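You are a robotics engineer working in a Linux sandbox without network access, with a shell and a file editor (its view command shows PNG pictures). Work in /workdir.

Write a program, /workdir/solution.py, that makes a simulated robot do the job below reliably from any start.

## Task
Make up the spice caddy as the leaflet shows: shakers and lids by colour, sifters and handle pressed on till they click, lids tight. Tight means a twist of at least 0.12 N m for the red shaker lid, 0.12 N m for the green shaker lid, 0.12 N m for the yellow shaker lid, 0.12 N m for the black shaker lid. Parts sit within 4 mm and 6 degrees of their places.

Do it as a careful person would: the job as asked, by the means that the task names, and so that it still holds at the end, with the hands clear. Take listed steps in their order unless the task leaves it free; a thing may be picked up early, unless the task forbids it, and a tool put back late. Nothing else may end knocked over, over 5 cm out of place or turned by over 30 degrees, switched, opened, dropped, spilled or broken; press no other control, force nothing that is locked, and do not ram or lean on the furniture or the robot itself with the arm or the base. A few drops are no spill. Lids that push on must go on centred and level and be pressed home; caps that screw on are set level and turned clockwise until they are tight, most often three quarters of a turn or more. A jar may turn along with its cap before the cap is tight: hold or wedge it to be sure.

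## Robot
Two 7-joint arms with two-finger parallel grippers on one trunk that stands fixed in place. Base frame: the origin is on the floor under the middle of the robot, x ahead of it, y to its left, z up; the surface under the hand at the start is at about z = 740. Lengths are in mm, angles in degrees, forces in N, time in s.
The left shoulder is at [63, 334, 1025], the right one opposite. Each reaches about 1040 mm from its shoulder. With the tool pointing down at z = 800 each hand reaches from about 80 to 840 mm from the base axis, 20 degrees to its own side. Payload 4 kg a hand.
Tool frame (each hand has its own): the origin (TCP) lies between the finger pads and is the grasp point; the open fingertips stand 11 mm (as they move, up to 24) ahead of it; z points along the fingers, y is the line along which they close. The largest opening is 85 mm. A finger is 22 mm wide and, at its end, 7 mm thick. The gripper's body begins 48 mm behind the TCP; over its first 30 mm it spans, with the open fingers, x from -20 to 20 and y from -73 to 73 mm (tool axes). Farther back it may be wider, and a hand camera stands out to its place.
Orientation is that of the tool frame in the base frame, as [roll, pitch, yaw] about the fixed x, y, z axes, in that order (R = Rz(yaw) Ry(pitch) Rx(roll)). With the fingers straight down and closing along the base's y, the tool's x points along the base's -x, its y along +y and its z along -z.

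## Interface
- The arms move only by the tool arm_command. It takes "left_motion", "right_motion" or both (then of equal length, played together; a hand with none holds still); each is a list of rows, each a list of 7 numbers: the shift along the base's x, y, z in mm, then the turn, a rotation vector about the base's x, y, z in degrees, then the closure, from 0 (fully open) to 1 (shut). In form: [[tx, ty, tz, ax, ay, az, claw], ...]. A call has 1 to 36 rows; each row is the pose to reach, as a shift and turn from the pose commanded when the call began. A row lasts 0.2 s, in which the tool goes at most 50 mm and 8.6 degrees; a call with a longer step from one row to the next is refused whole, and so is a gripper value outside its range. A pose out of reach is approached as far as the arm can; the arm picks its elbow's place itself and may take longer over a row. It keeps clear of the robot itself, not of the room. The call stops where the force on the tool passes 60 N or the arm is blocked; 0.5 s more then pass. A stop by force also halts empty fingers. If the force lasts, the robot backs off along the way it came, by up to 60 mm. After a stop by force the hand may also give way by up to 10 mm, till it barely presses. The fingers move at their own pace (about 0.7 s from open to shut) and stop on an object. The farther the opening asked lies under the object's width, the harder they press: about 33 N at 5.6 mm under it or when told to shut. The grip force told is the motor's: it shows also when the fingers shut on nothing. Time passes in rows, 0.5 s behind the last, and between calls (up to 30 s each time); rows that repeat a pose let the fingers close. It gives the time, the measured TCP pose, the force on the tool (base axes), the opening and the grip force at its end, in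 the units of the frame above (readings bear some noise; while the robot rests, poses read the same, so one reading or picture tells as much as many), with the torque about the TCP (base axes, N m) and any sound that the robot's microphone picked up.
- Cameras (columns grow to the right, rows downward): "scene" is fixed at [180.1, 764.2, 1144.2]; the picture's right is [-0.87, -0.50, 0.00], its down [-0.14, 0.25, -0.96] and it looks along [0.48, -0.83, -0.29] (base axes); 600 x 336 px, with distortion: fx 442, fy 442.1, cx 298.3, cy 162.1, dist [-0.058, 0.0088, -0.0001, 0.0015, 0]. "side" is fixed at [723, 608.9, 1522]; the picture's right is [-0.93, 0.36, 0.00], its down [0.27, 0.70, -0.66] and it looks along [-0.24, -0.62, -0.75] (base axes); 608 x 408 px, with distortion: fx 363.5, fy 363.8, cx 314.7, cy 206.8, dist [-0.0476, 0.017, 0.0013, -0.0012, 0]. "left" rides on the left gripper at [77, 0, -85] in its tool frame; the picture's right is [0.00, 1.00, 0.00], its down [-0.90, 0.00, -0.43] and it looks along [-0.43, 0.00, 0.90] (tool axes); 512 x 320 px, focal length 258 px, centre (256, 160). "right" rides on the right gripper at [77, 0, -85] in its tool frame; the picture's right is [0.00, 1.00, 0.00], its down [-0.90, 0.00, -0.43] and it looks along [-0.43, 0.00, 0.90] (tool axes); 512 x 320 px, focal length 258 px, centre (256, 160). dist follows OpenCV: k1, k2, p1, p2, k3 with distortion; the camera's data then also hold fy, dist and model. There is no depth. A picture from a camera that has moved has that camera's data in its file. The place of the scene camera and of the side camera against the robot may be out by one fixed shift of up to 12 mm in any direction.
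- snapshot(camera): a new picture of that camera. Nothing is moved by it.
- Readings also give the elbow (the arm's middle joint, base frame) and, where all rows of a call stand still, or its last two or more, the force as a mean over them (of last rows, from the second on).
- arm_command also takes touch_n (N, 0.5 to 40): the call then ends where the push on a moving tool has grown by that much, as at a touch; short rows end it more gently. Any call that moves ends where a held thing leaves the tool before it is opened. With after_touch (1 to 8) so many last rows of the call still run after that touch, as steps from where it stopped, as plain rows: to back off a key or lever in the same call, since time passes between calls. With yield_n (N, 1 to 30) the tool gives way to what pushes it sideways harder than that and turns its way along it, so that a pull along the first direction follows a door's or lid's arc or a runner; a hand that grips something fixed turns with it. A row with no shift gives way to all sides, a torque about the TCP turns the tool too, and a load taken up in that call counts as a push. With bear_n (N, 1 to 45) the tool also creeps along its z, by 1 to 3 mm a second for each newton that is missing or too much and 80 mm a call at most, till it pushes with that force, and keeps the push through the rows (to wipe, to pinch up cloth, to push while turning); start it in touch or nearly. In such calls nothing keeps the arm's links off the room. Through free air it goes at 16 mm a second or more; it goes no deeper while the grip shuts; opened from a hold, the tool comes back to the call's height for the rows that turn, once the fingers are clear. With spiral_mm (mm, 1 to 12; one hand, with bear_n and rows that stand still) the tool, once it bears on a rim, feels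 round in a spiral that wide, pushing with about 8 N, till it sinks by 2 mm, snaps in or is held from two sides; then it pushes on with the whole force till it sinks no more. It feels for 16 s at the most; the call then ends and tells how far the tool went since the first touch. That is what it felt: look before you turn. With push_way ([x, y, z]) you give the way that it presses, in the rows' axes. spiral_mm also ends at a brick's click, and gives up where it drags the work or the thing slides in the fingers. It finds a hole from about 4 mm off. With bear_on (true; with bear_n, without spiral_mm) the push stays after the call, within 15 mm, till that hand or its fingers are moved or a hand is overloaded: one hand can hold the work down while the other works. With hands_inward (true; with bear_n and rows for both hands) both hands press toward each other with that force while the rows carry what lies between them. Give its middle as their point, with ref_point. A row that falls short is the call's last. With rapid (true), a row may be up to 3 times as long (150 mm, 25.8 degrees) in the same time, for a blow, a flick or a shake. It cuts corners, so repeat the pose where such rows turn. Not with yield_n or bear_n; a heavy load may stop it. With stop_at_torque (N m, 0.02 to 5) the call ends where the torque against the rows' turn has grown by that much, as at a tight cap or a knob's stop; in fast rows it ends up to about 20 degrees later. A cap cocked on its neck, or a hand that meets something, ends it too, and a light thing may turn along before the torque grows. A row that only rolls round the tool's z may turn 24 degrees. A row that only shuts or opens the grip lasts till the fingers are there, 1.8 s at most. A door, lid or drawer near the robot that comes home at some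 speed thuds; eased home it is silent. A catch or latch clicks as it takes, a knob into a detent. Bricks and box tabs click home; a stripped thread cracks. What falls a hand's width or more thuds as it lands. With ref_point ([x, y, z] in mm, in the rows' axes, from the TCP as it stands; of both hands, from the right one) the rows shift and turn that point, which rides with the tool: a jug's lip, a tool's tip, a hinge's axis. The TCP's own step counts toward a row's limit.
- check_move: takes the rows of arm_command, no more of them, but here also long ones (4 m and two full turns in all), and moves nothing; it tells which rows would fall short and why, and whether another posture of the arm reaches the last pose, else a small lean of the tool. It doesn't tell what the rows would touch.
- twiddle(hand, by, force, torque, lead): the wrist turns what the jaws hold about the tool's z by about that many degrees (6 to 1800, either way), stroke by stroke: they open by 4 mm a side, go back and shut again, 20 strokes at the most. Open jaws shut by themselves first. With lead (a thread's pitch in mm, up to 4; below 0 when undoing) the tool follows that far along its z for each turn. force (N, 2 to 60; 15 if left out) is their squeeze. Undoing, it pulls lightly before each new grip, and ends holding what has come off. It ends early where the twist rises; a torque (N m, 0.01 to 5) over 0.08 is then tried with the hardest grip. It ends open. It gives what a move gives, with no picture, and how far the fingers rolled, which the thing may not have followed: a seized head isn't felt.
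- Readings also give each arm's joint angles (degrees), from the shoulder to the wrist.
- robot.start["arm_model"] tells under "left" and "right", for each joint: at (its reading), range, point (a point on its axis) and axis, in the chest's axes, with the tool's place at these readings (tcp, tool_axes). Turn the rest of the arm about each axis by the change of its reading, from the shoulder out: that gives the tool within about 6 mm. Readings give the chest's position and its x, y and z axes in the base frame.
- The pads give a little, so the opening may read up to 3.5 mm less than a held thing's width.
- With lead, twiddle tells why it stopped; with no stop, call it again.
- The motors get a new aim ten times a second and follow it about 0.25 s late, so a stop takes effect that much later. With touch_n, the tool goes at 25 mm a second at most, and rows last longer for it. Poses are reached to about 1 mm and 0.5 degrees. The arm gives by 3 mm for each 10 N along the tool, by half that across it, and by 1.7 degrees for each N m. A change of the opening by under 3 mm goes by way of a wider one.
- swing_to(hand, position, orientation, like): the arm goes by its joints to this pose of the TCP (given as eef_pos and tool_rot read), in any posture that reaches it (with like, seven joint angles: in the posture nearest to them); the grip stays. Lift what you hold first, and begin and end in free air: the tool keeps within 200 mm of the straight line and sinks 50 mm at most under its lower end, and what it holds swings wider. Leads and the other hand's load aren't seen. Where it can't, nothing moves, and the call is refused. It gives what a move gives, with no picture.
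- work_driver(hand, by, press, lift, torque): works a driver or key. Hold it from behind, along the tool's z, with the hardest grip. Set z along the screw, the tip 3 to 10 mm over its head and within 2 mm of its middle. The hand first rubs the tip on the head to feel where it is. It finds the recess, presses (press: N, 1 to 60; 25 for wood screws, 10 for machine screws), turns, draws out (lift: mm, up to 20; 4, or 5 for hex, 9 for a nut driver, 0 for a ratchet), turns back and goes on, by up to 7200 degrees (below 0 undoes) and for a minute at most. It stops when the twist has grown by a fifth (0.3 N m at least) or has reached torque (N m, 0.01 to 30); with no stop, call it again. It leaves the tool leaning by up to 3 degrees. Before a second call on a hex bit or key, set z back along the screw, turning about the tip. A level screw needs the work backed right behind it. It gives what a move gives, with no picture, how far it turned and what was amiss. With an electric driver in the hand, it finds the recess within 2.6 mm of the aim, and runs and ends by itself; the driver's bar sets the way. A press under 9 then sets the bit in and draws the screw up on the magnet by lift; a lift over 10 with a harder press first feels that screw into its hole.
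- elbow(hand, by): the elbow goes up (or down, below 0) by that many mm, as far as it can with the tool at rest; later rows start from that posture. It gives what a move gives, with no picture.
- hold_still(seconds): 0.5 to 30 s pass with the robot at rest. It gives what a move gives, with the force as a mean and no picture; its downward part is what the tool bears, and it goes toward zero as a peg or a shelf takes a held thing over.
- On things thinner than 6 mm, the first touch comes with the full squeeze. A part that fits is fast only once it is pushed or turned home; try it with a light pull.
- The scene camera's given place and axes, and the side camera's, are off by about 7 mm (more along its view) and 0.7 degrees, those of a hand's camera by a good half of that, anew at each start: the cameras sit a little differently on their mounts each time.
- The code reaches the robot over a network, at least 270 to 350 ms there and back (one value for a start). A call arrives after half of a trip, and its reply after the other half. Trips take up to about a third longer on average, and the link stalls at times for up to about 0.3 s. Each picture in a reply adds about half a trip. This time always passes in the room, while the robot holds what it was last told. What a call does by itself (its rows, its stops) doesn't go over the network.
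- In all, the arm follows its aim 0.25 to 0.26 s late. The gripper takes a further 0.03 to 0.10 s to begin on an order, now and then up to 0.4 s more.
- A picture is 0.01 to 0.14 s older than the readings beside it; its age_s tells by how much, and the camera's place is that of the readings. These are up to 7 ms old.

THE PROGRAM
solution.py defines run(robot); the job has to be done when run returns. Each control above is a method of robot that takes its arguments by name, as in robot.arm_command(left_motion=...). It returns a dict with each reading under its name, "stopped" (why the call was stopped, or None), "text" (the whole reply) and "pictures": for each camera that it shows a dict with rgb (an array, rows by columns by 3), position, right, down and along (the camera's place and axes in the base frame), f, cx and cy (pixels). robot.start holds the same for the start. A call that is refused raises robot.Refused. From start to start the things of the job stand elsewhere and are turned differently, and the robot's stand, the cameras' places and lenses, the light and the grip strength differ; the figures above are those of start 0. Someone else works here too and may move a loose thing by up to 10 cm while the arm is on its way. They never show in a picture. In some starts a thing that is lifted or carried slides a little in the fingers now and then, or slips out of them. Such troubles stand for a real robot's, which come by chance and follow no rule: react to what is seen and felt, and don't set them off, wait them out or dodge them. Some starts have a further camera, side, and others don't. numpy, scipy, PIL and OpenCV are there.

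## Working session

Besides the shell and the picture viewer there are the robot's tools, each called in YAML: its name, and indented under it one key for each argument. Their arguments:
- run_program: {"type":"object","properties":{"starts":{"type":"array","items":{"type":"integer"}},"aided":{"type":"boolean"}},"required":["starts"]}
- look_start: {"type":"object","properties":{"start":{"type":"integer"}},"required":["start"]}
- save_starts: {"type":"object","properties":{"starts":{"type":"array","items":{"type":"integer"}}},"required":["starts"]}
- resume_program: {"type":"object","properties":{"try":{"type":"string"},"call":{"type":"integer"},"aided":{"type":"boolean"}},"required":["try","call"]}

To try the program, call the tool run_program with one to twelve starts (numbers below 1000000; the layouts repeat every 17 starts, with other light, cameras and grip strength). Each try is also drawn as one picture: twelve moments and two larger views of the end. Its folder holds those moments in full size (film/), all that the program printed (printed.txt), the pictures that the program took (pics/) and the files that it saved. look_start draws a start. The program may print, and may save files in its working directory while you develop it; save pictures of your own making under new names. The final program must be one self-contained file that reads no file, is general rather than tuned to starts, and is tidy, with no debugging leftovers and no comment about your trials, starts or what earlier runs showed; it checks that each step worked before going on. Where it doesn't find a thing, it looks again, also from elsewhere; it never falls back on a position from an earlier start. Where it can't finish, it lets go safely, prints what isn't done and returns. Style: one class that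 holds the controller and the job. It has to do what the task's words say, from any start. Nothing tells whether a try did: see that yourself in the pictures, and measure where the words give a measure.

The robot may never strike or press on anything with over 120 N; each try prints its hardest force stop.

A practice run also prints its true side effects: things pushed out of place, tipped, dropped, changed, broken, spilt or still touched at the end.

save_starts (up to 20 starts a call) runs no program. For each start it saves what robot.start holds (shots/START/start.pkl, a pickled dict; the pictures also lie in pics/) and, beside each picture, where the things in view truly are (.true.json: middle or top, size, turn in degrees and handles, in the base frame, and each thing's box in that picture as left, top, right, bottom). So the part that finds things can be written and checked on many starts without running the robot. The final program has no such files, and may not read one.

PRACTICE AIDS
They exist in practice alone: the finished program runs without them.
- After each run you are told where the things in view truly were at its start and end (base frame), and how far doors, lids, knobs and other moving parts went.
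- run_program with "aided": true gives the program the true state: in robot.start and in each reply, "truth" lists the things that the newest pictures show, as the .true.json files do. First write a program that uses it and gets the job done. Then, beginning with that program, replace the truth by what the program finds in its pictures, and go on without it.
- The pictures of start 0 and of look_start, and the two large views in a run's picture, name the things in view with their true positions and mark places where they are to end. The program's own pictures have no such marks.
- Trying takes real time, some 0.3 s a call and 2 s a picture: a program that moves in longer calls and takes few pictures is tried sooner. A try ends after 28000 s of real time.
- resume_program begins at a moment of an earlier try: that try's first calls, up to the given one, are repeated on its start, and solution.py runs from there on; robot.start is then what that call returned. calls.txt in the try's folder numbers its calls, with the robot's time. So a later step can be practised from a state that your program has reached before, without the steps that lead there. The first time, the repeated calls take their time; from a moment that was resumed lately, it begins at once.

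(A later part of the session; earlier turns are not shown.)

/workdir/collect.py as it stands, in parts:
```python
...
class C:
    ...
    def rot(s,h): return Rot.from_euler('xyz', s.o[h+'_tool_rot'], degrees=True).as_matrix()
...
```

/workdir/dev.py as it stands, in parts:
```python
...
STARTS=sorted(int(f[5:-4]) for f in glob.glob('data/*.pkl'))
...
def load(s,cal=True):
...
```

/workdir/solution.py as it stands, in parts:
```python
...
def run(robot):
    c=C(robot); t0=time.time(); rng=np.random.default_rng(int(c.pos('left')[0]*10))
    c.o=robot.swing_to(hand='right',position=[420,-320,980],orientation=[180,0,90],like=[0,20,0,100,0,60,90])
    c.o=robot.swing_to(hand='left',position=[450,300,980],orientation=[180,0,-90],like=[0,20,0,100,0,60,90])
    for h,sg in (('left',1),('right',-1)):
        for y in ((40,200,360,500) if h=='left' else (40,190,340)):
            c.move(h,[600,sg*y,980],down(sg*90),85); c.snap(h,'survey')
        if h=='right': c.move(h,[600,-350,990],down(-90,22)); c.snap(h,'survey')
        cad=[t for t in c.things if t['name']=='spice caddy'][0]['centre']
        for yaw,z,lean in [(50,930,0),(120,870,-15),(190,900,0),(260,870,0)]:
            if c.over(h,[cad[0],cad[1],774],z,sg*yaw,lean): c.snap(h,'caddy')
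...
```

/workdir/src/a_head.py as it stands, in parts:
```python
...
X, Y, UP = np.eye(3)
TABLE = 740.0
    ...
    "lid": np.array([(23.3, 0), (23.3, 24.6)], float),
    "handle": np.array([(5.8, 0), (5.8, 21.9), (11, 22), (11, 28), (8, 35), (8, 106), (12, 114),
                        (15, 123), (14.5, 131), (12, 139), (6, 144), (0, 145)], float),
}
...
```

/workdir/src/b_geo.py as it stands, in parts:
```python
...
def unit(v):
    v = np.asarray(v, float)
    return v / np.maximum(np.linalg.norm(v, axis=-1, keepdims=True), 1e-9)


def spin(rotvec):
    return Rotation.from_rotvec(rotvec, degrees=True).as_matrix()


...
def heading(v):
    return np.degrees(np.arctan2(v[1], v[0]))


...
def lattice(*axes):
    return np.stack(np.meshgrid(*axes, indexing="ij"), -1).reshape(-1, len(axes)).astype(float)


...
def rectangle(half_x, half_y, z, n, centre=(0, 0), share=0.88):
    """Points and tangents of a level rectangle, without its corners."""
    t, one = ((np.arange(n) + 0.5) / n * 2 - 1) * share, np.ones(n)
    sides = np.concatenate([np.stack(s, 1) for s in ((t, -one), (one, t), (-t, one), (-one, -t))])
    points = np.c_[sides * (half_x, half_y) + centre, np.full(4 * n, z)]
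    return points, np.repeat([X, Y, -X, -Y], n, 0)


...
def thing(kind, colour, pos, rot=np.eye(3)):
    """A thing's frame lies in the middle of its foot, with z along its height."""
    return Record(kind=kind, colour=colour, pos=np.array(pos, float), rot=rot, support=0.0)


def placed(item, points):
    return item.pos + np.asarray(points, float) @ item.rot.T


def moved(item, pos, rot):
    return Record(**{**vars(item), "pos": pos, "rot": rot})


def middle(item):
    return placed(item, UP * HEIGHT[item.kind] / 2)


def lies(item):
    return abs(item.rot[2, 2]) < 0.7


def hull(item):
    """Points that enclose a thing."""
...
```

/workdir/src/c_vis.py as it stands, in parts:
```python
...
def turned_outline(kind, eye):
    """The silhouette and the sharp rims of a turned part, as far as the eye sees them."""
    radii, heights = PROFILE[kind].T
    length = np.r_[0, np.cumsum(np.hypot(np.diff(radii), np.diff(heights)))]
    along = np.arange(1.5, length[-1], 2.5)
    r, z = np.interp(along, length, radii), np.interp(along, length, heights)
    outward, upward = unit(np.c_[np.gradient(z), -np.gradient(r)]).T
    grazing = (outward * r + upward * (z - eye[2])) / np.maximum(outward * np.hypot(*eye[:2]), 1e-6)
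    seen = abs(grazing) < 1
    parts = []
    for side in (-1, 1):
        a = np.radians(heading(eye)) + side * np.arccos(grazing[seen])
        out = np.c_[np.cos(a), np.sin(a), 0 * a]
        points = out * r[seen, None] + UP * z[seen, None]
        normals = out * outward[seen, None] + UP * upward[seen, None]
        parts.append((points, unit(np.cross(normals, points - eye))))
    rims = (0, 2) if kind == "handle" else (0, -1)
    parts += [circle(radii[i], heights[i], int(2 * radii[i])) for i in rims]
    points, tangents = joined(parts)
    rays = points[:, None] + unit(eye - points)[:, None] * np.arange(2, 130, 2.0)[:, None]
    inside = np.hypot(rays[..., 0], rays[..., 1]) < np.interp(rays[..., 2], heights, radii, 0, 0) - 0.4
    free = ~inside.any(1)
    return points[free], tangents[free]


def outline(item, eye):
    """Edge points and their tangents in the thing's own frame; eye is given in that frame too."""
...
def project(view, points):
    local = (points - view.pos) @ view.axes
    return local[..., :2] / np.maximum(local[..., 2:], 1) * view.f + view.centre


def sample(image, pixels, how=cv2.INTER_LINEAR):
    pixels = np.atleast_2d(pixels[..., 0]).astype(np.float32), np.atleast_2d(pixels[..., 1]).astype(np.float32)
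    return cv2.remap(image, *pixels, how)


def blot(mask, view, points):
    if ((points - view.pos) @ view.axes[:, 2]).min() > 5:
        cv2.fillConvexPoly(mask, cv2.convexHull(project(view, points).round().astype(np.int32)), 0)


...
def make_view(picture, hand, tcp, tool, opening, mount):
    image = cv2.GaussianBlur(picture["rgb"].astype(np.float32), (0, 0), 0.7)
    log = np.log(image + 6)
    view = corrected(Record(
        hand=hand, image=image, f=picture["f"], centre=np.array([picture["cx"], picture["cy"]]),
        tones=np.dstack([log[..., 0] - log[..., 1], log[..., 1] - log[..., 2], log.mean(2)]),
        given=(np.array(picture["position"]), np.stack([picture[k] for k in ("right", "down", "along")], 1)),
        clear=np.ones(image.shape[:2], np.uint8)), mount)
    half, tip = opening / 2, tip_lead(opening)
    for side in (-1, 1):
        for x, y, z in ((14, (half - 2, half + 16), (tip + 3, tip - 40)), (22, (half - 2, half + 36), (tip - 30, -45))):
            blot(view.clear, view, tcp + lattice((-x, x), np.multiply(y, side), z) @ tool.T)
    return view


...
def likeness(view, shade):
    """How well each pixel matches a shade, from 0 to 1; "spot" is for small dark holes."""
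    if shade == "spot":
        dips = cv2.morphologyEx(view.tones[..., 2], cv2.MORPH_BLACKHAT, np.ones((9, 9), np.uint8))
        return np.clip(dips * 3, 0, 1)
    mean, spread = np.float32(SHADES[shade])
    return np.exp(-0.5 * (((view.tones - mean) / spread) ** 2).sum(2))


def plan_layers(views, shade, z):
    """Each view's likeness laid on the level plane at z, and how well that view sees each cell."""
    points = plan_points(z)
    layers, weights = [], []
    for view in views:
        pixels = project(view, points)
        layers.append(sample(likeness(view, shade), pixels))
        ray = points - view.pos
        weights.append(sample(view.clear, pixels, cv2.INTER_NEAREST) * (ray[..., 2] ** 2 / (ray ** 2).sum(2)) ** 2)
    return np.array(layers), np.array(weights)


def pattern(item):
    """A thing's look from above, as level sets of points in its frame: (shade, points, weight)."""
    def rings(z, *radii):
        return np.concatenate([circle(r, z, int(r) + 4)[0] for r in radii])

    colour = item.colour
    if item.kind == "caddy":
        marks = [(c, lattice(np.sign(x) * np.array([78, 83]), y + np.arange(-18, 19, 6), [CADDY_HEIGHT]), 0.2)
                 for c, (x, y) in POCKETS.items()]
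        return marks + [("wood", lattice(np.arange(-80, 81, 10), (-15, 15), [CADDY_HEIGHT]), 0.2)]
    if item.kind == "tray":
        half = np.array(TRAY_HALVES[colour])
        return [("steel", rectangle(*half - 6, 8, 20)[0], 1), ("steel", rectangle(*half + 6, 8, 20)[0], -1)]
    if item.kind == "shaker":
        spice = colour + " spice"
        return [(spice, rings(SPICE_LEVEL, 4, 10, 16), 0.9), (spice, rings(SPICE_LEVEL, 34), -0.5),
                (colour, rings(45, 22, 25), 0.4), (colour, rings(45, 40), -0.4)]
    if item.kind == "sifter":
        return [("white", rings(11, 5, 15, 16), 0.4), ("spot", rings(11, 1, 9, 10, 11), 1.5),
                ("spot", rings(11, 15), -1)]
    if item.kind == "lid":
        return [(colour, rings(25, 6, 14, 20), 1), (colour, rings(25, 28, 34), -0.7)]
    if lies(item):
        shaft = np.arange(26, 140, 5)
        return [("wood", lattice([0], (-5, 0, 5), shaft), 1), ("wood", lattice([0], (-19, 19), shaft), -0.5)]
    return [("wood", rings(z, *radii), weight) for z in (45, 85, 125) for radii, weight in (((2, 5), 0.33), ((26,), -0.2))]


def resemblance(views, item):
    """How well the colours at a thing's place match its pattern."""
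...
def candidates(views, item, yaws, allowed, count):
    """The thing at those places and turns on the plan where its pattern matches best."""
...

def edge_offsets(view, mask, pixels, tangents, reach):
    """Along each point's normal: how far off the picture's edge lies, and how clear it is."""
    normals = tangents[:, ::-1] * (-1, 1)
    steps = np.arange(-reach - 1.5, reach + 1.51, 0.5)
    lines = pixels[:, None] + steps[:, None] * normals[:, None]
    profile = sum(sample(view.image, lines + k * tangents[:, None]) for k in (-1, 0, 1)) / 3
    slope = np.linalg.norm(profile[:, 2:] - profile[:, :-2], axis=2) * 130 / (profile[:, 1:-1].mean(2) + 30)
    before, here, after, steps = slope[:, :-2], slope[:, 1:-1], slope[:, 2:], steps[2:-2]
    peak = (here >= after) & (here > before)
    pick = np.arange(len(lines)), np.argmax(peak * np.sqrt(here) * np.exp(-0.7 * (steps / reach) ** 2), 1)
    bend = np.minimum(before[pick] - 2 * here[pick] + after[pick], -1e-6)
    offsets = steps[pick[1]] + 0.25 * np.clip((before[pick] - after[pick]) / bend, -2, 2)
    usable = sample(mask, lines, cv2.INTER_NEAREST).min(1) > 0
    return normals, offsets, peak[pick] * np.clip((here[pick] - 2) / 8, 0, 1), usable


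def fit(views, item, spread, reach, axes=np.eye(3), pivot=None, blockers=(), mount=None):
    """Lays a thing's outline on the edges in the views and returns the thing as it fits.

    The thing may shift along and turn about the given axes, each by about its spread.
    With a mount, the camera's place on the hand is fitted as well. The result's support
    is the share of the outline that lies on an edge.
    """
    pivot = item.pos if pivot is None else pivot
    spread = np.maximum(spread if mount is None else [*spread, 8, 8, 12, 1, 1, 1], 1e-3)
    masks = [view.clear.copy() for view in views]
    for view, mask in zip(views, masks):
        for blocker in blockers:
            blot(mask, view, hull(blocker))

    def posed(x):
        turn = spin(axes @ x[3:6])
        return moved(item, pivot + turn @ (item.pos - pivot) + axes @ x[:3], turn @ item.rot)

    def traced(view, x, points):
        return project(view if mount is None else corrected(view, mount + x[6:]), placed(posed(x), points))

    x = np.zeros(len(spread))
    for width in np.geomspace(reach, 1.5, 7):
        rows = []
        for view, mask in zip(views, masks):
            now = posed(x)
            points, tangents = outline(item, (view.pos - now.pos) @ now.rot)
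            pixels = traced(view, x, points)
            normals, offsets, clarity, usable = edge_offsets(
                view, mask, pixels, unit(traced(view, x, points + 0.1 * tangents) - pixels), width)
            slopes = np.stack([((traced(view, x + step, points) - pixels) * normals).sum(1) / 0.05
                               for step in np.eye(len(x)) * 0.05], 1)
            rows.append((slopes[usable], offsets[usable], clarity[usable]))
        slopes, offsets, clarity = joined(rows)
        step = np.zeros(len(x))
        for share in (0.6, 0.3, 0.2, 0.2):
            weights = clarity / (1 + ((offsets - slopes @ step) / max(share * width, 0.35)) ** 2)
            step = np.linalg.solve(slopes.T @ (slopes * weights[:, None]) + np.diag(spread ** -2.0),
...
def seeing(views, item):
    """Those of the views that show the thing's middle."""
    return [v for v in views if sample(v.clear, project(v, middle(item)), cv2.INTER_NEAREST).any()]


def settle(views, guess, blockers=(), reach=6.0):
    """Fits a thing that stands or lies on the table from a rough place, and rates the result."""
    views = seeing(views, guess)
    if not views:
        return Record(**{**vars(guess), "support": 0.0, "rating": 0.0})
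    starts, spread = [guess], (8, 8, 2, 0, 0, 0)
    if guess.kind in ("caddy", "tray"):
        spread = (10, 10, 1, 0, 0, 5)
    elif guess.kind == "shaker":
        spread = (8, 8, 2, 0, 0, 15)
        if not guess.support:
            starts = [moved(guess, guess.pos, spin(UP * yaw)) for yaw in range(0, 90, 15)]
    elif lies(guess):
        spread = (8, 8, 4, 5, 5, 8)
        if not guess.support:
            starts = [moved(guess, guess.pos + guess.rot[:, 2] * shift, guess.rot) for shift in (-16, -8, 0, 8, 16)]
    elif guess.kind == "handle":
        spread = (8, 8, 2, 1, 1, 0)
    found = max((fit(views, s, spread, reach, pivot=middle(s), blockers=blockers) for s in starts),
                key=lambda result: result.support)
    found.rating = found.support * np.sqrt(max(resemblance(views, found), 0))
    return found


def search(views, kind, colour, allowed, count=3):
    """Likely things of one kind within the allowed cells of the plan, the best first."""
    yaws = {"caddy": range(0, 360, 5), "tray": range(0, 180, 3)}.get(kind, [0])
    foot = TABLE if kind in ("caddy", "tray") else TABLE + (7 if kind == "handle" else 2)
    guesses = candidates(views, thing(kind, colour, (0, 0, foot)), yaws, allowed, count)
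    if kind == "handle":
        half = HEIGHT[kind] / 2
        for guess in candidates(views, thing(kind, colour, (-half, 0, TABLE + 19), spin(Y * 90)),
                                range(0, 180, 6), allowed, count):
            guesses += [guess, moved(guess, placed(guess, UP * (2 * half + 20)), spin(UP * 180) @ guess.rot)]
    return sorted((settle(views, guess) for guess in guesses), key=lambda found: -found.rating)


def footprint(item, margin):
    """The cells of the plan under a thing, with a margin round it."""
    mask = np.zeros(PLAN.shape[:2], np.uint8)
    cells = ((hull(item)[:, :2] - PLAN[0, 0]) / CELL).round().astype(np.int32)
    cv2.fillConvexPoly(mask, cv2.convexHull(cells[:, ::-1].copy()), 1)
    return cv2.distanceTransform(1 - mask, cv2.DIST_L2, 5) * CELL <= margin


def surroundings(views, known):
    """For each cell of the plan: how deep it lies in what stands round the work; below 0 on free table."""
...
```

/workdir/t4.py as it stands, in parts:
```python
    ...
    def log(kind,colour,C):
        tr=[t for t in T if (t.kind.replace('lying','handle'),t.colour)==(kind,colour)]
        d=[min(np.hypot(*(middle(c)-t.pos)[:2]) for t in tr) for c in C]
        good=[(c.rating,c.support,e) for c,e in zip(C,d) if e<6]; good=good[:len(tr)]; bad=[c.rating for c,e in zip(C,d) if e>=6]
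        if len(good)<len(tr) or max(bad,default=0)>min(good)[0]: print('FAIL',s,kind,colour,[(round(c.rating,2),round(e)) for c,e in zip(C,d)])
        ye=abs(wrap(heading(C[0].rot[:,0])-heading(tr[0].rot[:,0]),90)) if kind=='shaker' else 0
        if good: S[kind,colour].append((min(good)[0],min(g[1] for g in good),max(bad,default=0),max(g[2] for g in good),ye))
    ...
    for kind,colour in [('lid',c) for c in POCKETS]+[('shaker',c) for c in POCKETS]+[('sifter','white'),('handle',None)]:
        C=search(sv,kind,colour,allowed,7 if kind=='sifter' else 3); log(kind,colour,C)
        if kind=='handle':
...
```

View /workdir/v/a.png

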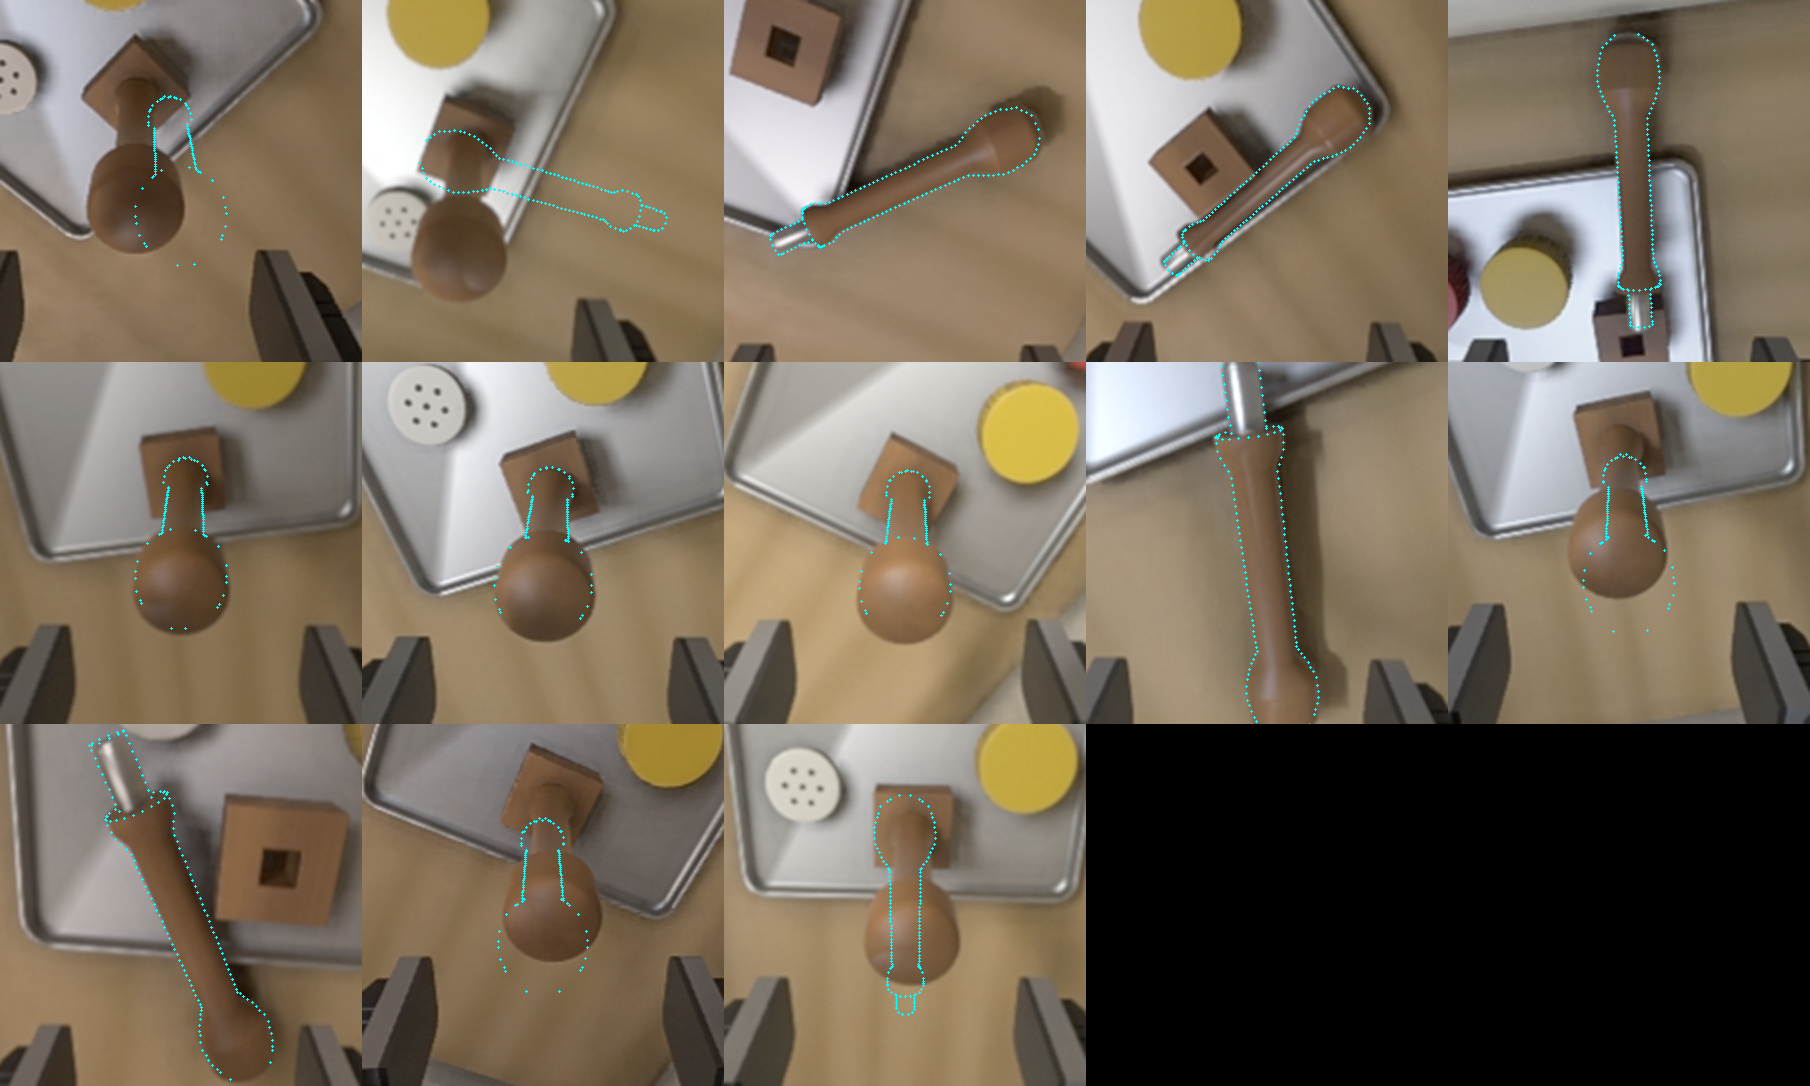

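```bash
cd /workdir && python3 - <<'EOF'
p='src/c_vis.py'; s=open(p).read()
s=s.replace('''    along = np.arange(1.5, length[-1], 2.5)
    r, z = np.interp(along, length, radii), np.interp(along, length, heights)
''','''    along = np.arange(1.5, length[-1] - 1, 0.25)
    r, z = (ndimage.gaussian_filter1d(np.interp(along, length, v), 5, mode="nearest") for v in (radii, heights))
''')
s=s.replace('''        parts.append((points, unit(np.cross(normals, points - eye))))
''','''        rays = unit(points - eye)
        walked = np.cumsum(np.linalg.norm(np.diff(rays, axis=0, prepend=rays[:1]), axis=1))
        evenly = np.unique((walked * np.linalg.norm(eye) // 3), return_index=True)[1][1:]
        parts.append((points[evenly], unit(np.cross(normals, rays))[evenly]))
''')
s=s.replace('''    log = np.log(image + 6)
''','''    log = np.log(image + 6)
    dx, dy = (cv2.Sobel(image, cv2.CV_32F, *order) * 32 / (image.mean(2, keepdims=True) + 30) for order in ((1, 0), (0, 1)))
    grain = np.dstack([(dx * dx - dy * dy).sum(2), 2 * (dx * dy).sum(2)]) / ((dx * dx + dy * dy).sum(2, keepdims=True) + 250)
''').replace("hand=hand, image=image, f=","hand=hand, image=image, grain=grain, f=")
a=s.index("def settle("); b=s.index("def search(")
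s=s[:a]+'''def sweep(views, poses, shifts):
    """Tries a thing in each of its poses at each shift; returns it where most of its outline runs along edges."""
    scores = np.zeros((len(poses), len(shifts)))
    for score, item in zip(scores, poses):
        count = 30
        for view in views:
            points, tangents = outline(item, (view.pos - item.pos) @ item.rot)
            run = project(view, placed(item, points + tangents)) - project(view, placed(item, points))
            doubled = 2 * np.arctan2(run[:, 1], run[:, 0])
            pixels = project(view, placed(item, points) + shifts[:, None])
            usable = sample(view.clear, pixels, cv2.INTER_NEAREST)
            score -= ((sample(view.grain, pixels) * np.c_[np.cos(doubled), np.sin(doubled)]).sum(2) * usable).sum(1)
            count = count + usable.sum(1)
        score /= count
    pose, shift = np.unravel_index(scores.argmax(), scores.shape)
    return moved(poses[pose], poses[pose].pos + shifts[shift], poses[pose].rot)


def turned(item, turn, pivot):
    return moved(item, pivot + spin(turn) @ (item.pos - pivot), spin(turn) @ item.rot)


def settle(views, guess, doubt=10.0, blockers=()):
    """Fits a thing that stands or lies on the table, from a place in doubt by so much, and rates the result."""
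    views = masked(seeing(views, guess), blockers)
    if not views:
        return moved(guess, guess.pos, guess.rot, support=0.0, rating=0.0)
    steps = np.linspace(-doubt, doubt, 2 * int(min(doubt, 12) / 1.2) + 1)
    shifts, yaws, spread = lattice(steps, steps, [0]), [0], (3, 3, 2, 0, 0, 0)
    if guess.kind in ("caddy", "tray"):
        yaws, spread = np.arange(-4, 5) * doubt / 10, (3, 3, 1, 0, 0, 2)
    elif guess.kind == "shaker":
        yaws, spread = range(-45, 45, 5), (3, 3, 2, 0, 0, 4)
    elif lies(guess):
        yaws, spread = range(-9, 10, 3), (4, 4, 4, 5, 5, 3)
        shifts = lattice(2.5 * steps, steps, [0]) @ spin(UP * heading(guess.rot[:, 2])).T
    elif guess.kind == "handle":
        spread = (3, 3, 2, 1, 1, 0)
    start = sweep(views, [turned(guess, UP * yaw, middle(guess)) for yaw in yaws], shifts)
    found = fit(views, start, spread, 4.0, pivot=middle(start))
    found.rating = found.support * np.sqrt(max(resemblance(views, found), 0))
    return found


'''+s[b:]
s=s.replace('''def sweep(''','''def masked(views, blockers):
    """The views without the pixels that the given things cover."""
    views = [Record(**{**vars(view), "clear": view.clear.copy()}) for view in views]
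    for view in views:
        for blocker in blockers:
            blot(view.clear, view, hull(blocker))
    return views


def sweep(''')
s=s.replace("pivot=None, blockers=(), mount=None","pivot=None, mount=None").replace('''    masks = [view.clear.copy() for view in views]
    for view, mask in zip(views, masks):
        for blocker in blockers:
            blot(mask, view, hull(blocker))
''','').replace("for view, mask in zip(views, masks):\n            now","for view in views:\n            now").replace("view, mask, pixels, unit(","view, pixels, unit(").replace("def edge_offsets(view, mask, pixels","def edge_offsets(view, pixels").replace("sample(mask, lines,","sample(view.clear, lines,")
s=s.replace('''    return np.exp(-0.5 * (((view.tones - mean) / spread) ** 2).sum(2))
''','''    match = np.exp(-0.5 * (((view.tones - mean) / spread) ** 2).sum(2))
    return match / (match + likeness(view, "table") + 0.15) if shade == "wood" else match
''')
s=s.replace('''        for guess in candidates(views, thing(kind, colour, (-half, 0, TABLE + 19), spin(Y * 90)),
                                range(0, 180, 6), allowed, count):
            guesses += [guess, moved(guess, placed(guess, UP * (2 * half + 20)), spin(UP * 180) @ guess.rot)]
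''','''        for guess in candidates(views, thing(kind, colour, (-half, 0, TABLE + 19), spin(Y * 90)),
                                range(0, 180, 6), allowed, count):
            guesses += [guess, turned(guess, UP * 180, placed(guess, UP * (half + 10)))]
''')
open(p,'w').write(s)
p='src/b_geo.py'; s=open(p).read()
s=s.replace('''def moved(item, pos, rot):
    return Record(**{**vars(item), "pos": pos, "rot": rot})''','''def moved(item, pos, rot, **changes):
    return Record(**{**vars(item), "pos": pos, "rot": rot, **changes})''').replace("rot=rot, support=0.0)","rot=rot, support=0.0, rating=0.0)")
open(p,'w').write(s)
p='src/a_head.py'; s=open(p).read()
s=s.replace('''[(5.8, 0), (5.8, 21.9), (11, 22), (11, 28), (8, 35), (8, 106), (12, 114),
                        (15, 123), (14.5, 131), (12, 139), (6, 144), (0, 145)]''','''[(5.8, 0), (5.8, 21.9), (11, 22), (11, 27), (8, 35), (8, 107), (12.3, 115),
                        (15, 123), (14.6, 131), (13, 139), (8, 144.5), (0, 145)]''')
open(p,'w').write(s)
p='t4.py'; s=open(p).read()
s=s.replace("C=search(sv,kind,colour,allowed,7 if kind=='sifter' else 3); log(kind,colour,C)","""vs=sv+([v for v in V if v.tag=='caddy handle'] if kind=='handle' else [])
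        C=search(vs,kind,colour,allowed,7 if kind=='sifter' else 3); log(kind,colour,C)""").replace("round(c.rating,2),round(e)) for c,e in zip(C,d)]","round(float(c.rating),2),round(e)) for c,e in zip(C,d)][:4]")
open(p,'w').write(s)
EOF
python3 t4.py
```

```text
17 handle 0.4 [ 644.2 -465.1  818.8] [0.01 0.   1.  ] [([645.0, -465.0, 819.0], 0)] 13
18 handle 0.37 [ 595.6 -464.1  819.6] [-0.01 -0.01  1.  ] [([595.0, -465.0, 819.0], 0)] 13
19 handle 0.59 [ 608.8 -392.4  757.9] [ 0.71 -0.7  -0.04] [([608.0, -393.0, 758.0], 93)] 13
FAIL 20 tray square [(0.52, 257), (0.39, 3)]
20 handle 0.49 [ 708.3 -444.2  756.9] [1.   0.06 0.06] [([708.0, -443.0, 757.0], 88)] 13
21 handle 0.6 [ 777.9 -324.6  763.9] [ 0.99 -0.08 -0.12] [([779.0, -326.0, 764.0], 99)] 12
22 handle 0.41 [ 692.3 -307.4  820.9] [-0.  0.  1.] [([692.0, -307.0, 819.0], 0)] 12
24 handle 0.34 [ 703.6 -409.2  819. ] [ 0. -0.  1.] [([705.0, -410.0, 819.0], 0)] 13
25 handle 0.39 [ 595.7 -263.3  821.1] [-0.01 -0.01  1.  ] [([595.0, -265.0, 819.0], 0)] 13
26 handle 0.38 [ 646.  -363.8  821.6] [-0. -0.  1.] [([645.0, -365.0, 819.0], 0)] 13
28 handle 0.4 [ 626.7 -274.6  820.8] [ 0.   -0.01  1.  ] [([625.0, -274.0, 819.0], 0)] 14
30 handle 0.46 [ 605.3 -520.5  755.6] [-0.31 -0.95 -0.01] [([606.0, -520.0, 756.0], 92)] 14
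FAIL 32 tray long [(0.65, 8), (0.3, 559)]
32 handle 0.47 [ 596.3 -413.3  820.7] [-0.01 -0.01  1.  ] [([595.0, -415.0, 819.0], 0)] 14
33 handle 0.52 [ 566.4 -342.   761.2] [ 0.42 -0.9  -0.1 ] [([567.0, -344.0, 762.0], 97)] 14
('caddy', None) rating 0.47 0.7 sup 0.63 bad 0.13 err 1.5 0.0
('tray', 'long') rating 0.59 0.77 sup 0.78 bad 0.39 err 3.3 0.0
('tray', 'square') rating 0.39 0.65 sup 0.72 bad 0.52 err 3.5 0.0
('lid', 'red') rating 0.59 0.75 sup 0.7 bad 0.25 err 2.2 0.0
('lid', 'green') rating 0.64 0.76 sup 0.74 bad 0.19 err 2.0 0.0
('lid', 'yellow') rating 0.59 0.72 sup 0.68 bad 0.22 err 2.0 0.0
('lid', 'black') rating 0.51 0.69 sup 0.64 bad 0.23 err 2.9 0.0
('shaker', 'red') rating 0.46 0.59 sup 0.66 bad 0.45 err 2.6 2.9
('shaker', 'green') rating 0.5 0.59 sup 0.61 bad 0.18 err 3.4 4.0
('shaker', 'yellow') rating 0.62 0.75 sup 0.8 bad 0.19 err 2.1 2.2
('shaker', 'black') rating 0.4 0.51 sup 0.55 bad 0.26 err 4.3 1.2
('sifter', 'white') rating 0.58 0.71 sup 0.62 bad 0.28 err 3.0 0.0
('handle', None) rating 0.33 0.41 sup 0.47 bad 0.3 err 2.1 0.0
```

View /workdir/v/a.png

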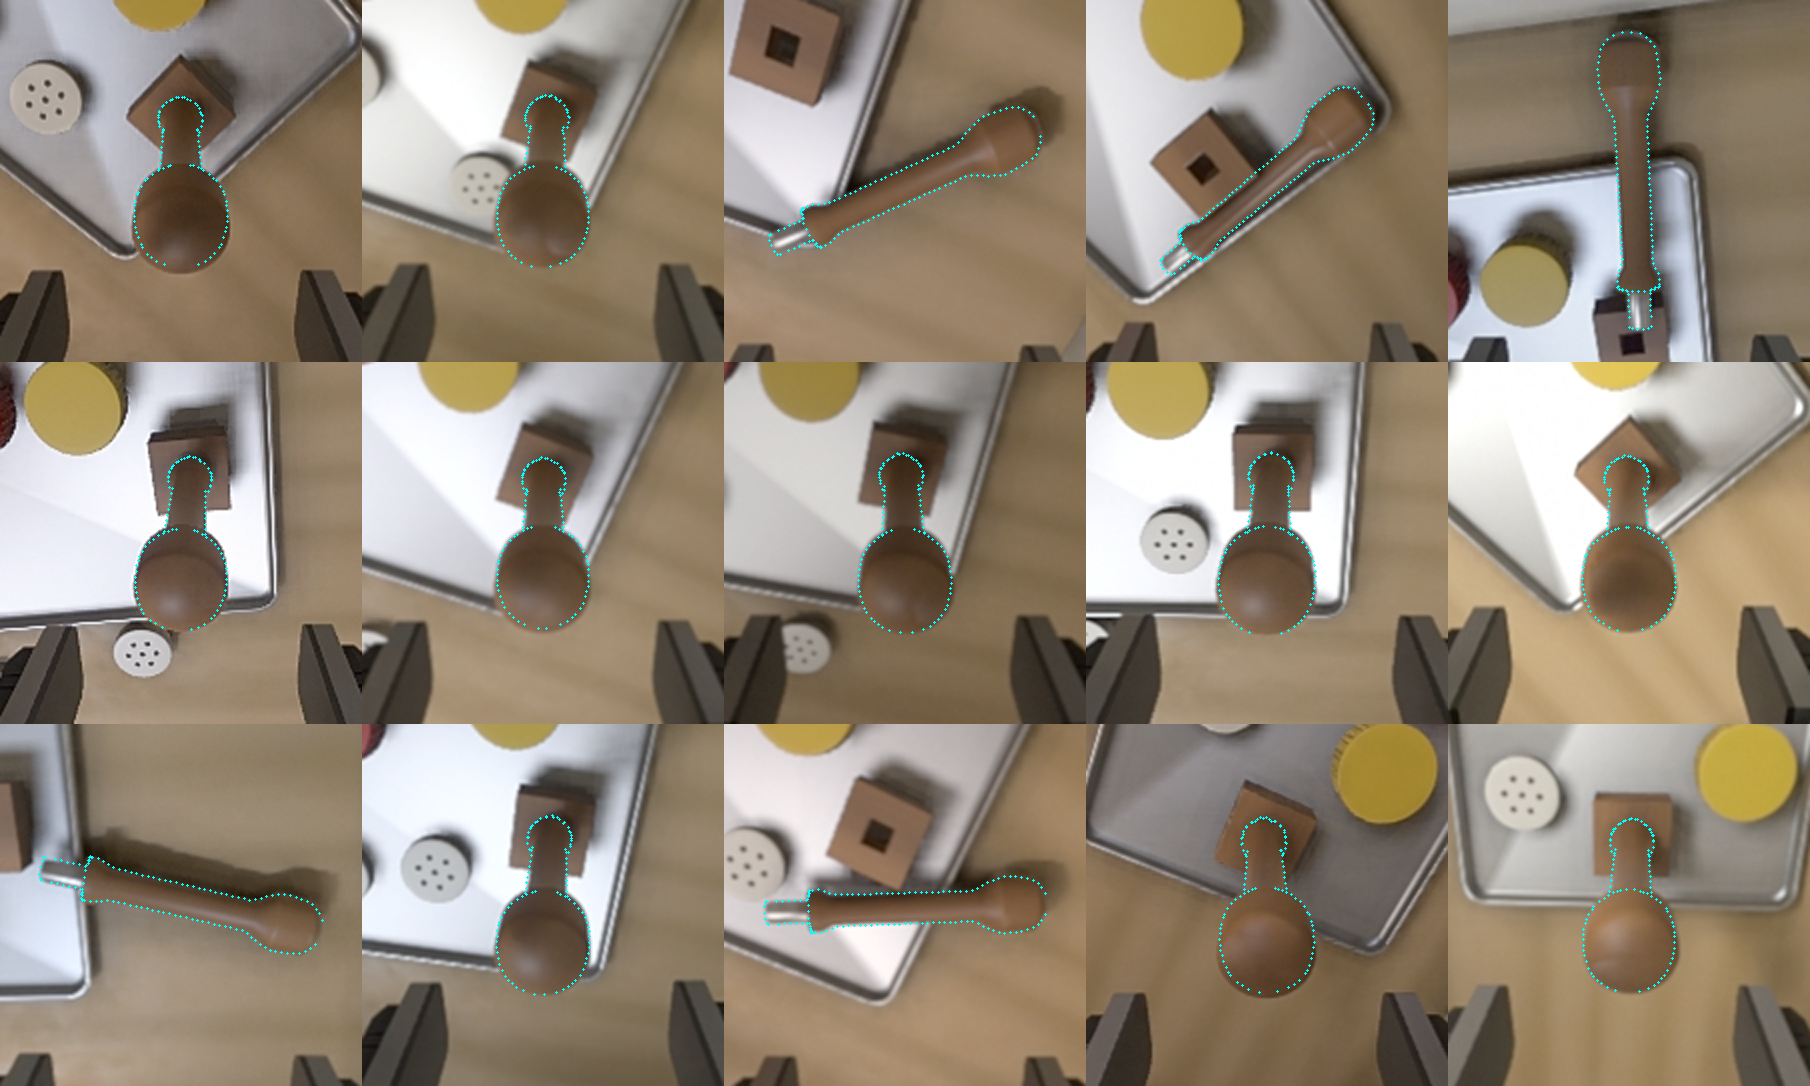

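```bash
cd /workdir && python3 - <<'EOF'
p='src/c_vis.py'; s=open(p).read()
s=s.replace('''        return [("steel", rectangle(*half - 6, 8, 20)[0], 1), ("steel", rectangle(*half + 6, 8, 20)[0], -1)]''','''        inside, rim, outside = (rectangle(*half + step, 10, 20)[0] for step in (-14, -3, 3))
        return [("steel", inside, 0.3), ("table", rim, -0.8), ("table", outside, 0.8)]''')
s=s.replace("return sorted((settle(views, guess) for guess in guesses)",'doubt = 3.0 if kind == "tray" else 10.0\n    return sorted((settle(views, guess, doubt) for guess in guesses)')
open(p,'w').write(s)
EOF
cat > t5.py <<'EOF'
from dev import *
import dev
from scipy.optimize import minimize
D=[]
for s in STARTS:
    V,T=load(s); sv=[v for v in V if v.tag=='survey']; allowed=np.ones(PLAN.shape[:2],bool); known=[]; o=[s]
    for kind,colour in (('caddy',None),('tray','long'),('tray','square')):
        C=search(sv,kind,colour,allowed,2); known.append(C[0]); allowed&=~footprint(C[0],40); t=[t for t in T if (t.kind,t.colour)==(kind,colour)][0]
        if kind=='tray': o+=[(C[0].pos-t.pos).round(1),[round(float(c.rating),2) for c in C]]
    print(*o)
    allowed=(surroundings(sv,known)<0)&~footprint(known[0],5)
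    vs=[v for v in V if v.hand=='right' and v.tag in('survey','caddy handle')]; h=search(vs,'handle',None,allowed)[0]; D.append((seeing(vs,h),h))
for it in range(3):
    rows=[]
    for vs,h in D:
        h=fit(vs,h,(3,3,3,1,1,1),3,pivot=middle(h))
        for v in vs:
            P,Tn=outline(h,(v.pos-h.pos)@h.rot); uv=project(v,placed(h,P)); n,o,c,u=edge_offsets(v,uv,unit(project(v,placed(h,P+.1*Tn))-uv),2.5)
            out=unit(P*[1,1,0]); gr=((project(v,placed(h,P+out))-uv)*n).sum(1); gz=((project(v,placed(h,P+UP))-uv)*n).sum(1)
            rows.append(np.c_[P[:,2],np.hypot(P[:,0],P[:,1]),o,gr,gz,c][u&(c>.5)])
    A=np.concatenate(rows); Pr=PROFILE['handle']; L=np.r_[0,np.cumsum(np.hypot(*np.diff(Pr,axis=0).T))]; al=np.arange(0,L[-1],.1); Q=np.c_[np.interp(al,L,Pr[:,1]),np.interp(al,L,Pr[:,0])]
    a=al[np.argmin(((A[:,None,:2]-Q[None])**2).sum(2),1)]; B=np.stack([np.interp(a,L,e) for e in np.eye(len(L))],1)
    J=np.c_[B*A[:,3:4],B*A[:,4:5]]; w=1/(1+(A[:,2]/.7)**2); pri=np.r_[np.full(len(L),3.),np.full(len(L),8.)]; pri[[len(L)-1,len(L),len(L)+1,len(L)+2]]=1e5
    d=np.linalg.solve(J.T@(J*w[:,None])+np.diag(pri),J.T@(w*A[:,2])); PROFILE['handle']=Pr+d.reshape(2,-1).T
    print(np.median(abs(A[:,2])).round(3),PROFILE['handle'].round(1).tolist())
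EOF
python3 t5.py
```

```text
17 [ 0.6  0.3 -0.4] [0.75, 0.3] [ 3.  -1.6 -0.2] [0.68, 0.18]
18 [ 2.5  1.9 -0.3] [0.72, 0.31] [ 1.5 -0.5  0.2] [0.7, 0.25]
19 [ 3.1  0.6 -0.5] [0.65, 0.23] [ 2.   1.1 -0.3] [0.69, 0.55]
20 [ 2.5  0.2 -0.1] [0.58, 0.23] [1.8 2.5 0.1] [0.49, 0.22]
21 [ 0.8  2.2 -0.2] [0.73, 0.37] [ 0.3 -1.6 -0.1] [0.6, 0.0]
22 [ 2.   0.2 -0.1] [0.81, 0.36] [ 3.  -0.9 -0.5] [0.65, 0.23]
24 [ 1.1  2.3 -0.8] [0.72, 0.26] [ 1.8 -0.3  0. ] [0.64, 0.18]
25 [ 1.7  2.  -0.5] [0.73, 0.2] [ 0.4 -0.7 -0.1] [0.69, 0.39]
26 [2.6 0.9 0.2] [0.62, 0.24] [ 1.  -0.6 -0.5] [0.64, 0.39]
28 [ 2.9  0.8 -0.3] [0.79, 0.45] [2.  0.2 0.2] [0.75, 0.25]
30 [ 0.9 -0.5 -0.4] [0.65, 0.26] [ 2.2 -1.2 -0. ] [0.59, 0.17]
32 [ 2.6  2.3 -0.1] [0.77, 0.27] [ 0.4 -0.9 -0.2] [0.62, 0.38]
33 [ 1.1  3.1 -0.6] [0.74, 0.25] [ 0.5 -1.1 -0. ] [0.68, 0.26]
0.559 [[5.6, 0.0], [5.9, 21.9], [11.2, 22.0], [11.0, 26.7], [7.8, 34.9], [7.8, 107.3], [12.9, 115.2], [14.9, 122.1], [14.8, 131.3], [13.7, 138.4], [7.8, 144.5], [0.0, 145.0]]
0.481 [[5.4, 0.0], [5.9, 21.9], [11.2, 22.0], [11.0, 26.5], [7.7, 34.8], [7.7, 107.7], [13.4, 115.7], [14.8, 121.4], [14.8, 131.6], [14.2, 138.1], [7.6, 144.5], [0.0, 145.0]]
0.435 [[5.3, 0.0], [6.0, 21.9], [11.3, 22.0], [11.0, 26.2], [7.7, 34.7], [7.6, 108.0], [13.7, 116.3], [14.7, 120.9], [14.7, 131.8], [14.4, 137.9], [7.4, 144.5], [0.0, 145.1]]
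```

```bash
cd /workdir && python3 - <<'EOF'
p='src/a_head.py'; s=open(p).read()
a=s.index('"handle": np.array([(5.8'); b=s.index('float),',a)
s=s[:a]+'''"handle": np.array([(5.7, 0), (5.7, 21.9), (11.1, 22), (11, 26.3), (7.8, 34.8), (7.8, 108), (13.7, 116.3),
                        (14.8, 120.5), (14.8, 132), (14.5, 138), (7.5, 144.5), (0, 145)], '''+s[b:]
open(p,'w').write(s)
import pickle,numpy as np
from scipy.spatial.transform import Rotation as R
for st in (17,20):
  d=pickle.load(open(f'data/{st}.pkl','rb'))
  for h in ('left','right'):
    V=[v for v in d['views'] if v['hand']==h]
    o=np.array([v['rot'].T@(v['position']-v['tcp']) for v in V]); M=np.array([R.from_matrix(v['rot'].T@np.stack([v['right'],v['down'],v['along']],1)).as_rotvec(degrees=True) for v in V])
    print(st,h,o.mean(0).round(2),o.std(0).round(2),M.mean(0).round(2),M.std(0).round(2),V[0]['position'],V[0]['along'])
print(pickle.load(open('cal.pkl','rb'))[17,'left'].round(2))
EOF
ls runs/007_start20/pics | head -8; head -12 runs/007_start20/calls.txt | cut -c1-150; sed -n 1,60p runs/005_start15/solution.py | grep -n "touch\|spiral\|bear" | cut -c1-220; grep -n "spiral\|twiddle" runs/005_start15/solution.py | cut -c1-250
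```

```text
17 left [ 77.56  -0.43 -84.74] [0.59 0.71 0.18] [-19.95 -20.07  88.38] [0.07 0.05 0.06] [ 598.9  -36.1 1064.2] [ 0.0049  0.4298 -0.9029]
17 right [ 76.43  -0.81 -84.63] [0.42 0.77 0.26] [-20.02 -19.94  88.38] [0.05 0.05 0.06] [ 599.5   35.  1064. ] [ 0.0017 -0.4272 -0.9042]
20 left [ 76.57  -0.38 -84.69] [0.52 0.45 0.21] [-20.03 -19.97  88.33] [0.05 0.06 0.05] [ 599.5  -37.2 1064.9] [ 0.0034  0.4293 -0.9032]
20 right [ 75.18   0.53 -82.06] [0.65 0.43 0.37] [-19.98 -19.98  88.3 ] [0.05 0.06 0.05] [ 600.7   33.8 1063.3] [-0.0024 -0.4309 -0.9024]
[-2.2   2.11 -0.47  0.13 -0.11  0.11]
000_left.json
000_left.png
000_right.json
000_right.png
000_scene.json
000_scene.png
000_side.json
000_side.png
1 4.0 s swing_to
2 7.9 s swing_to
3 10.4 s arm_command
4 10.8 s snapshot
5 12.9 s arm_command
6 13.2 s snapshot
7 15.2 s arm_command
8 15.5 s snapshot
9 17.5 s arm_command
10 17.8 s snapshot
11 21.5 s arm_command
12 21.8 s snapshot
98:            c.o=robot.twiddle(hand=h,by=720,force=20,torque=0.2,lead=3); c.show(h,'twiddle'); print(c.o.keys())
108:    c.rows(h,(0,0,0),hold=2,bear_n=30,spiral_mm=4,tag='spiral')
```

```bash
cd /workdir && python3 - <<'EOF'
import pickle,numpy as np
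for st in (17,20,22):
  d=pickle.load(open(f'data/{st}.pkl','rb'))
  for h in ('left','right'):
    V=[v for v in d['views'] if v['hand']==h]
    s=d['start']; from scipy.spatial.transform import Rotation as R
    R0=R.from_euler('xyz',s[h+'_tool_rot'],degrees=True).as_matrix(); m0=R0.T@(s['pictures'][h]['position']-np.array(s[h+'_eef_pos']))
    print(st,h,'start',m0.round(2),[ (v['position']-v['tcp']-v['rot']@m0).round(1).tolist() for v in V[:9]])
EOF
cat runs/007_start20/pics/00[48]_left.json | head -c 900
```

```text
17 left start [ 76.1  -0.9 -84.8] [[-0.2, -1.6, -0.1], [0.0, -1.5, 0.2], [-0.2, -2.0, 0.2], [0.0, -1.9, 0.0], [-0.3, -0.7, -0.1], [0.0, -2.4, 0.3], [1.5, -1.7, -0.3], [1.7, -0.4, 0.1], [-0.4, -1.2, 0.2]]
17 right start [ 77.95  -0.46 -84.44] [[-0.7, -1.8, 0.1], [-0.8, -1.3, -0.2], [-0.6, -1.7, 0.2], [-0.9, -1.3, 0.4], [-0.0, -1.5, 0.2], [-1.5, -1.5, -0.0], [-2.1, -1.0, -0.0], [-1.7, 1.2, 0.8], [-0.7, -1.9, 0.5]]
20 left start [ 76.6   0.6 -84.6] [[1.0, 0.4, 0.0], [1.0, 0.1, 0.1], [0.8, 0.0, -0.1], [1.3, -0.2, -0.2], [0.8, 0.7, 0.2], [1.1, 1.0, 0.6], [0.9, 1.2, 0.1], [-0.1, 0.7, 0.2], [1.3, 0.4, 0.0]]
20 right start [ 75.1  -0.8 -82. ] [[1.2, 0.1, 0.0], [2.0, 0.5, -0.4], [1.6, 0.1, -0.6], [1.3, -0.6, -0.3], [1.3, -0.1, 0.5], [1.5, -0.7, -0.1], [1.1, -1.8, 0.3], [-0.1, -1.5, 0.2], [1.7, -0.5, 0.7]]
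22 left start [ 76.4   0.6 -84.7] [[0.9, 0.2, 0.6], [0.6, -0.3, -0.7], [1.2, -0.3, -0.3], [1.1, 0.1, 0.1], [0.7, 0.1, 0.2], [1.2, 0.8, -0.7], [0.9, 1.3, 0.6], [0.2, 1.4, 0.0], [1.6, -0.2, -0.0]]
22 right start [ 75.95  -1.2  -84.93] [[2.2, -0.5, 0.2], [1.8, -0.1, 0.0], [2.1, -0.1, -0.2], [1.8, -0.4, -0.7], [0.6, 0.8, 0.3], [2.0, -0.6, 0.4], [1.8, -2.3, -0.7], [-0.3, -1.6, -0.4], [1.5, 0.3, -0.2]]
{"position": [602.2, 122.0, 1066.3], "right": [-1.0, -0.003, 0.0044], "down": [-0.0008, 0.9032, 0.4293], "along": [-0.0052, 0.4293, -0.9032], "f": 257.5, "cx": 256.0, "cy": 160.0, "age_s": 0.015}
```

```bash
cd /workdir && python3 - <<'EOF'
import pickle,numpy as np,glob
for st in (17,18,20,22,25):
  d=pickle.load(open(f'data/{st}.pkl','rb'))
  for h in ('left','right'):
    V=[v for v in d['views'] if v['hand']==h]
    A=np.concatenate([np.c_[v['rot'],np.eye(3)] for v in V]); y=np.concatenate([v['position']-v['tcp']-v['rot']@[77,0,-85] for v in V])
    x=np.linalg.solve(A.T@A+.01*np.eye(6),A.T@y); r=(y-A@x).reshape(-1,3)
    print(st,h,'m',x[:3].round(2),'b',x[3:].round(2),'res',r.std(0).round(2), [round(v['age_s'],2) for v in V[:4]])
EOF
head -c 1200 runs/005_start15/printed.txt
```

```text
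17 left m [-0.18 -0.01  0.58] b [ 0.7  -1.    0.37] res [0.16 0.17 0.17] [0.03, 0.03, 0.03, 0.02]
17 right m [-0.29 -0.08  0.06] b [-1.06 -0.4  -0.32] res [0.18 0.27 0.24] [0.05, 0.03, 0.03, 0.04]
18 left m [0.02 0.18 0.82] b [-0.71  0.44  0.54] res [0.23 0.23 0.24] [0.04, 0.04, 0.03, 0.02]
18 right m [-0.11 -0.    0.65] b [0.61 0.96 0.28] res [0.18 0.46 0.25] [0.03, 0.04, 0.02, 0.04]
20 left m [-0.1   0.14 -1.08] b [ 0.66  0.54 -1.38] res [0.25 0.28 0.19] [0.03, 0.01, 0.05, 0.03]
20 right m [-1.33  0.11  3.34] b [ 0.63 -0.71  0.42] res [0.22 0.27 0.35] [0.03, 0.01, 0.02, 0.04]
22 left m [-0.01  0.05 -0.41] b [ 0.51  0.65 -0.81] res [0.23 0.24 0.47] [0.02, 0.04, 0.03, 0.04]
22 right m [-0.17  0.03  0.67] b [ 0.66 -0.92  0.41] res [0.24 0.27 0.26] [0.05, 0.04, 0.04, 0.04]
25 left m [-0.16 -0.02  0.69] b [-0.74 -0.04  0.25] res [0.16 0.32 0.28] [0.11, 0.09, 0.1, 0.09]
25 right m [-0.07  0.03  1.14] b [0.1  0.92 0.77] res [0.19 0.28 0.33] [0.1, 0.08, 0.1, 0.08]
swing l 3.7 [450.2, 300.1, 980.3] [179.9, -0.1, -90.0] F [0.8, -0.1, 0.7] T [-0.03, 0.01, -0.04] J [2, 15, -2, 101, 0, 64, 85] w 85.2 0.1 
swing r 9.8 [450.0, -279.6, 980.3] [-179.8, -0.1, 89.9] F [0.4, -0.2, 0.3] T [-0.02, -0.01, 0.0] J [6, 16, -1, 101, 0, 64, 82] w 85.1 0.0 
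move l 30.5 [472.7, 248.0, 900.1] [179.7, -0.2, -125.1] F [0.6, 0.0, 0.3] T [-0.02, 0.01, -0.01] J [6, 25, -6, 104, 3, 52, 111] w 62.3 0.2 
move l 33.4 [471.8, 249.0, 798.9] [179.7, -0.2, -125.0] F [1.0, -0.3, 0.2] T [0.0, -0.04, -0.01] J [7, 36, -6, 110, 6, 35, 109] w 62.3 0.1 
grip0 l 35.3 [472.1, 248.9, 799.3] [179.7, -0.2, -125.0] F [-0.7, -0.4, 3.5] T [0.0, 0.03, 0.02] J [7, 36, -6, 110, 6, 35, 109] w 46.2 35.3 
move l 37.4 [472.0, 246.6, 898.1] [179.7, -0.2, -125.0] F [0.0, 0.5, -1.7] T [0.0, 0.02, 0.01] J [7, 25, -6, 104, 3, 51, 111] w 46.2 35.3 
move l 45.1 [551.3, -28.9, 838.0] [-179.9, 0.0, -99.2] F [-0.2, 0.0, -1.6] T [-0.02, 0.02, 0.02] J [36, 51, 0, 66, 0, 63, 63] w 46.2 35.5 
insert l 48.8 [551.4, -29.2, 807.4] [-179.9, -0.1, -99.2] F [-0.7, -0.5, 0.4] T [0.03, 0.05, 0.01] J [36, 53, 0, 67, 0, 59, 63] w 46.2 35.3 ["stopped in row 12 (left hand): the force on the tool changed by as much as was as
```

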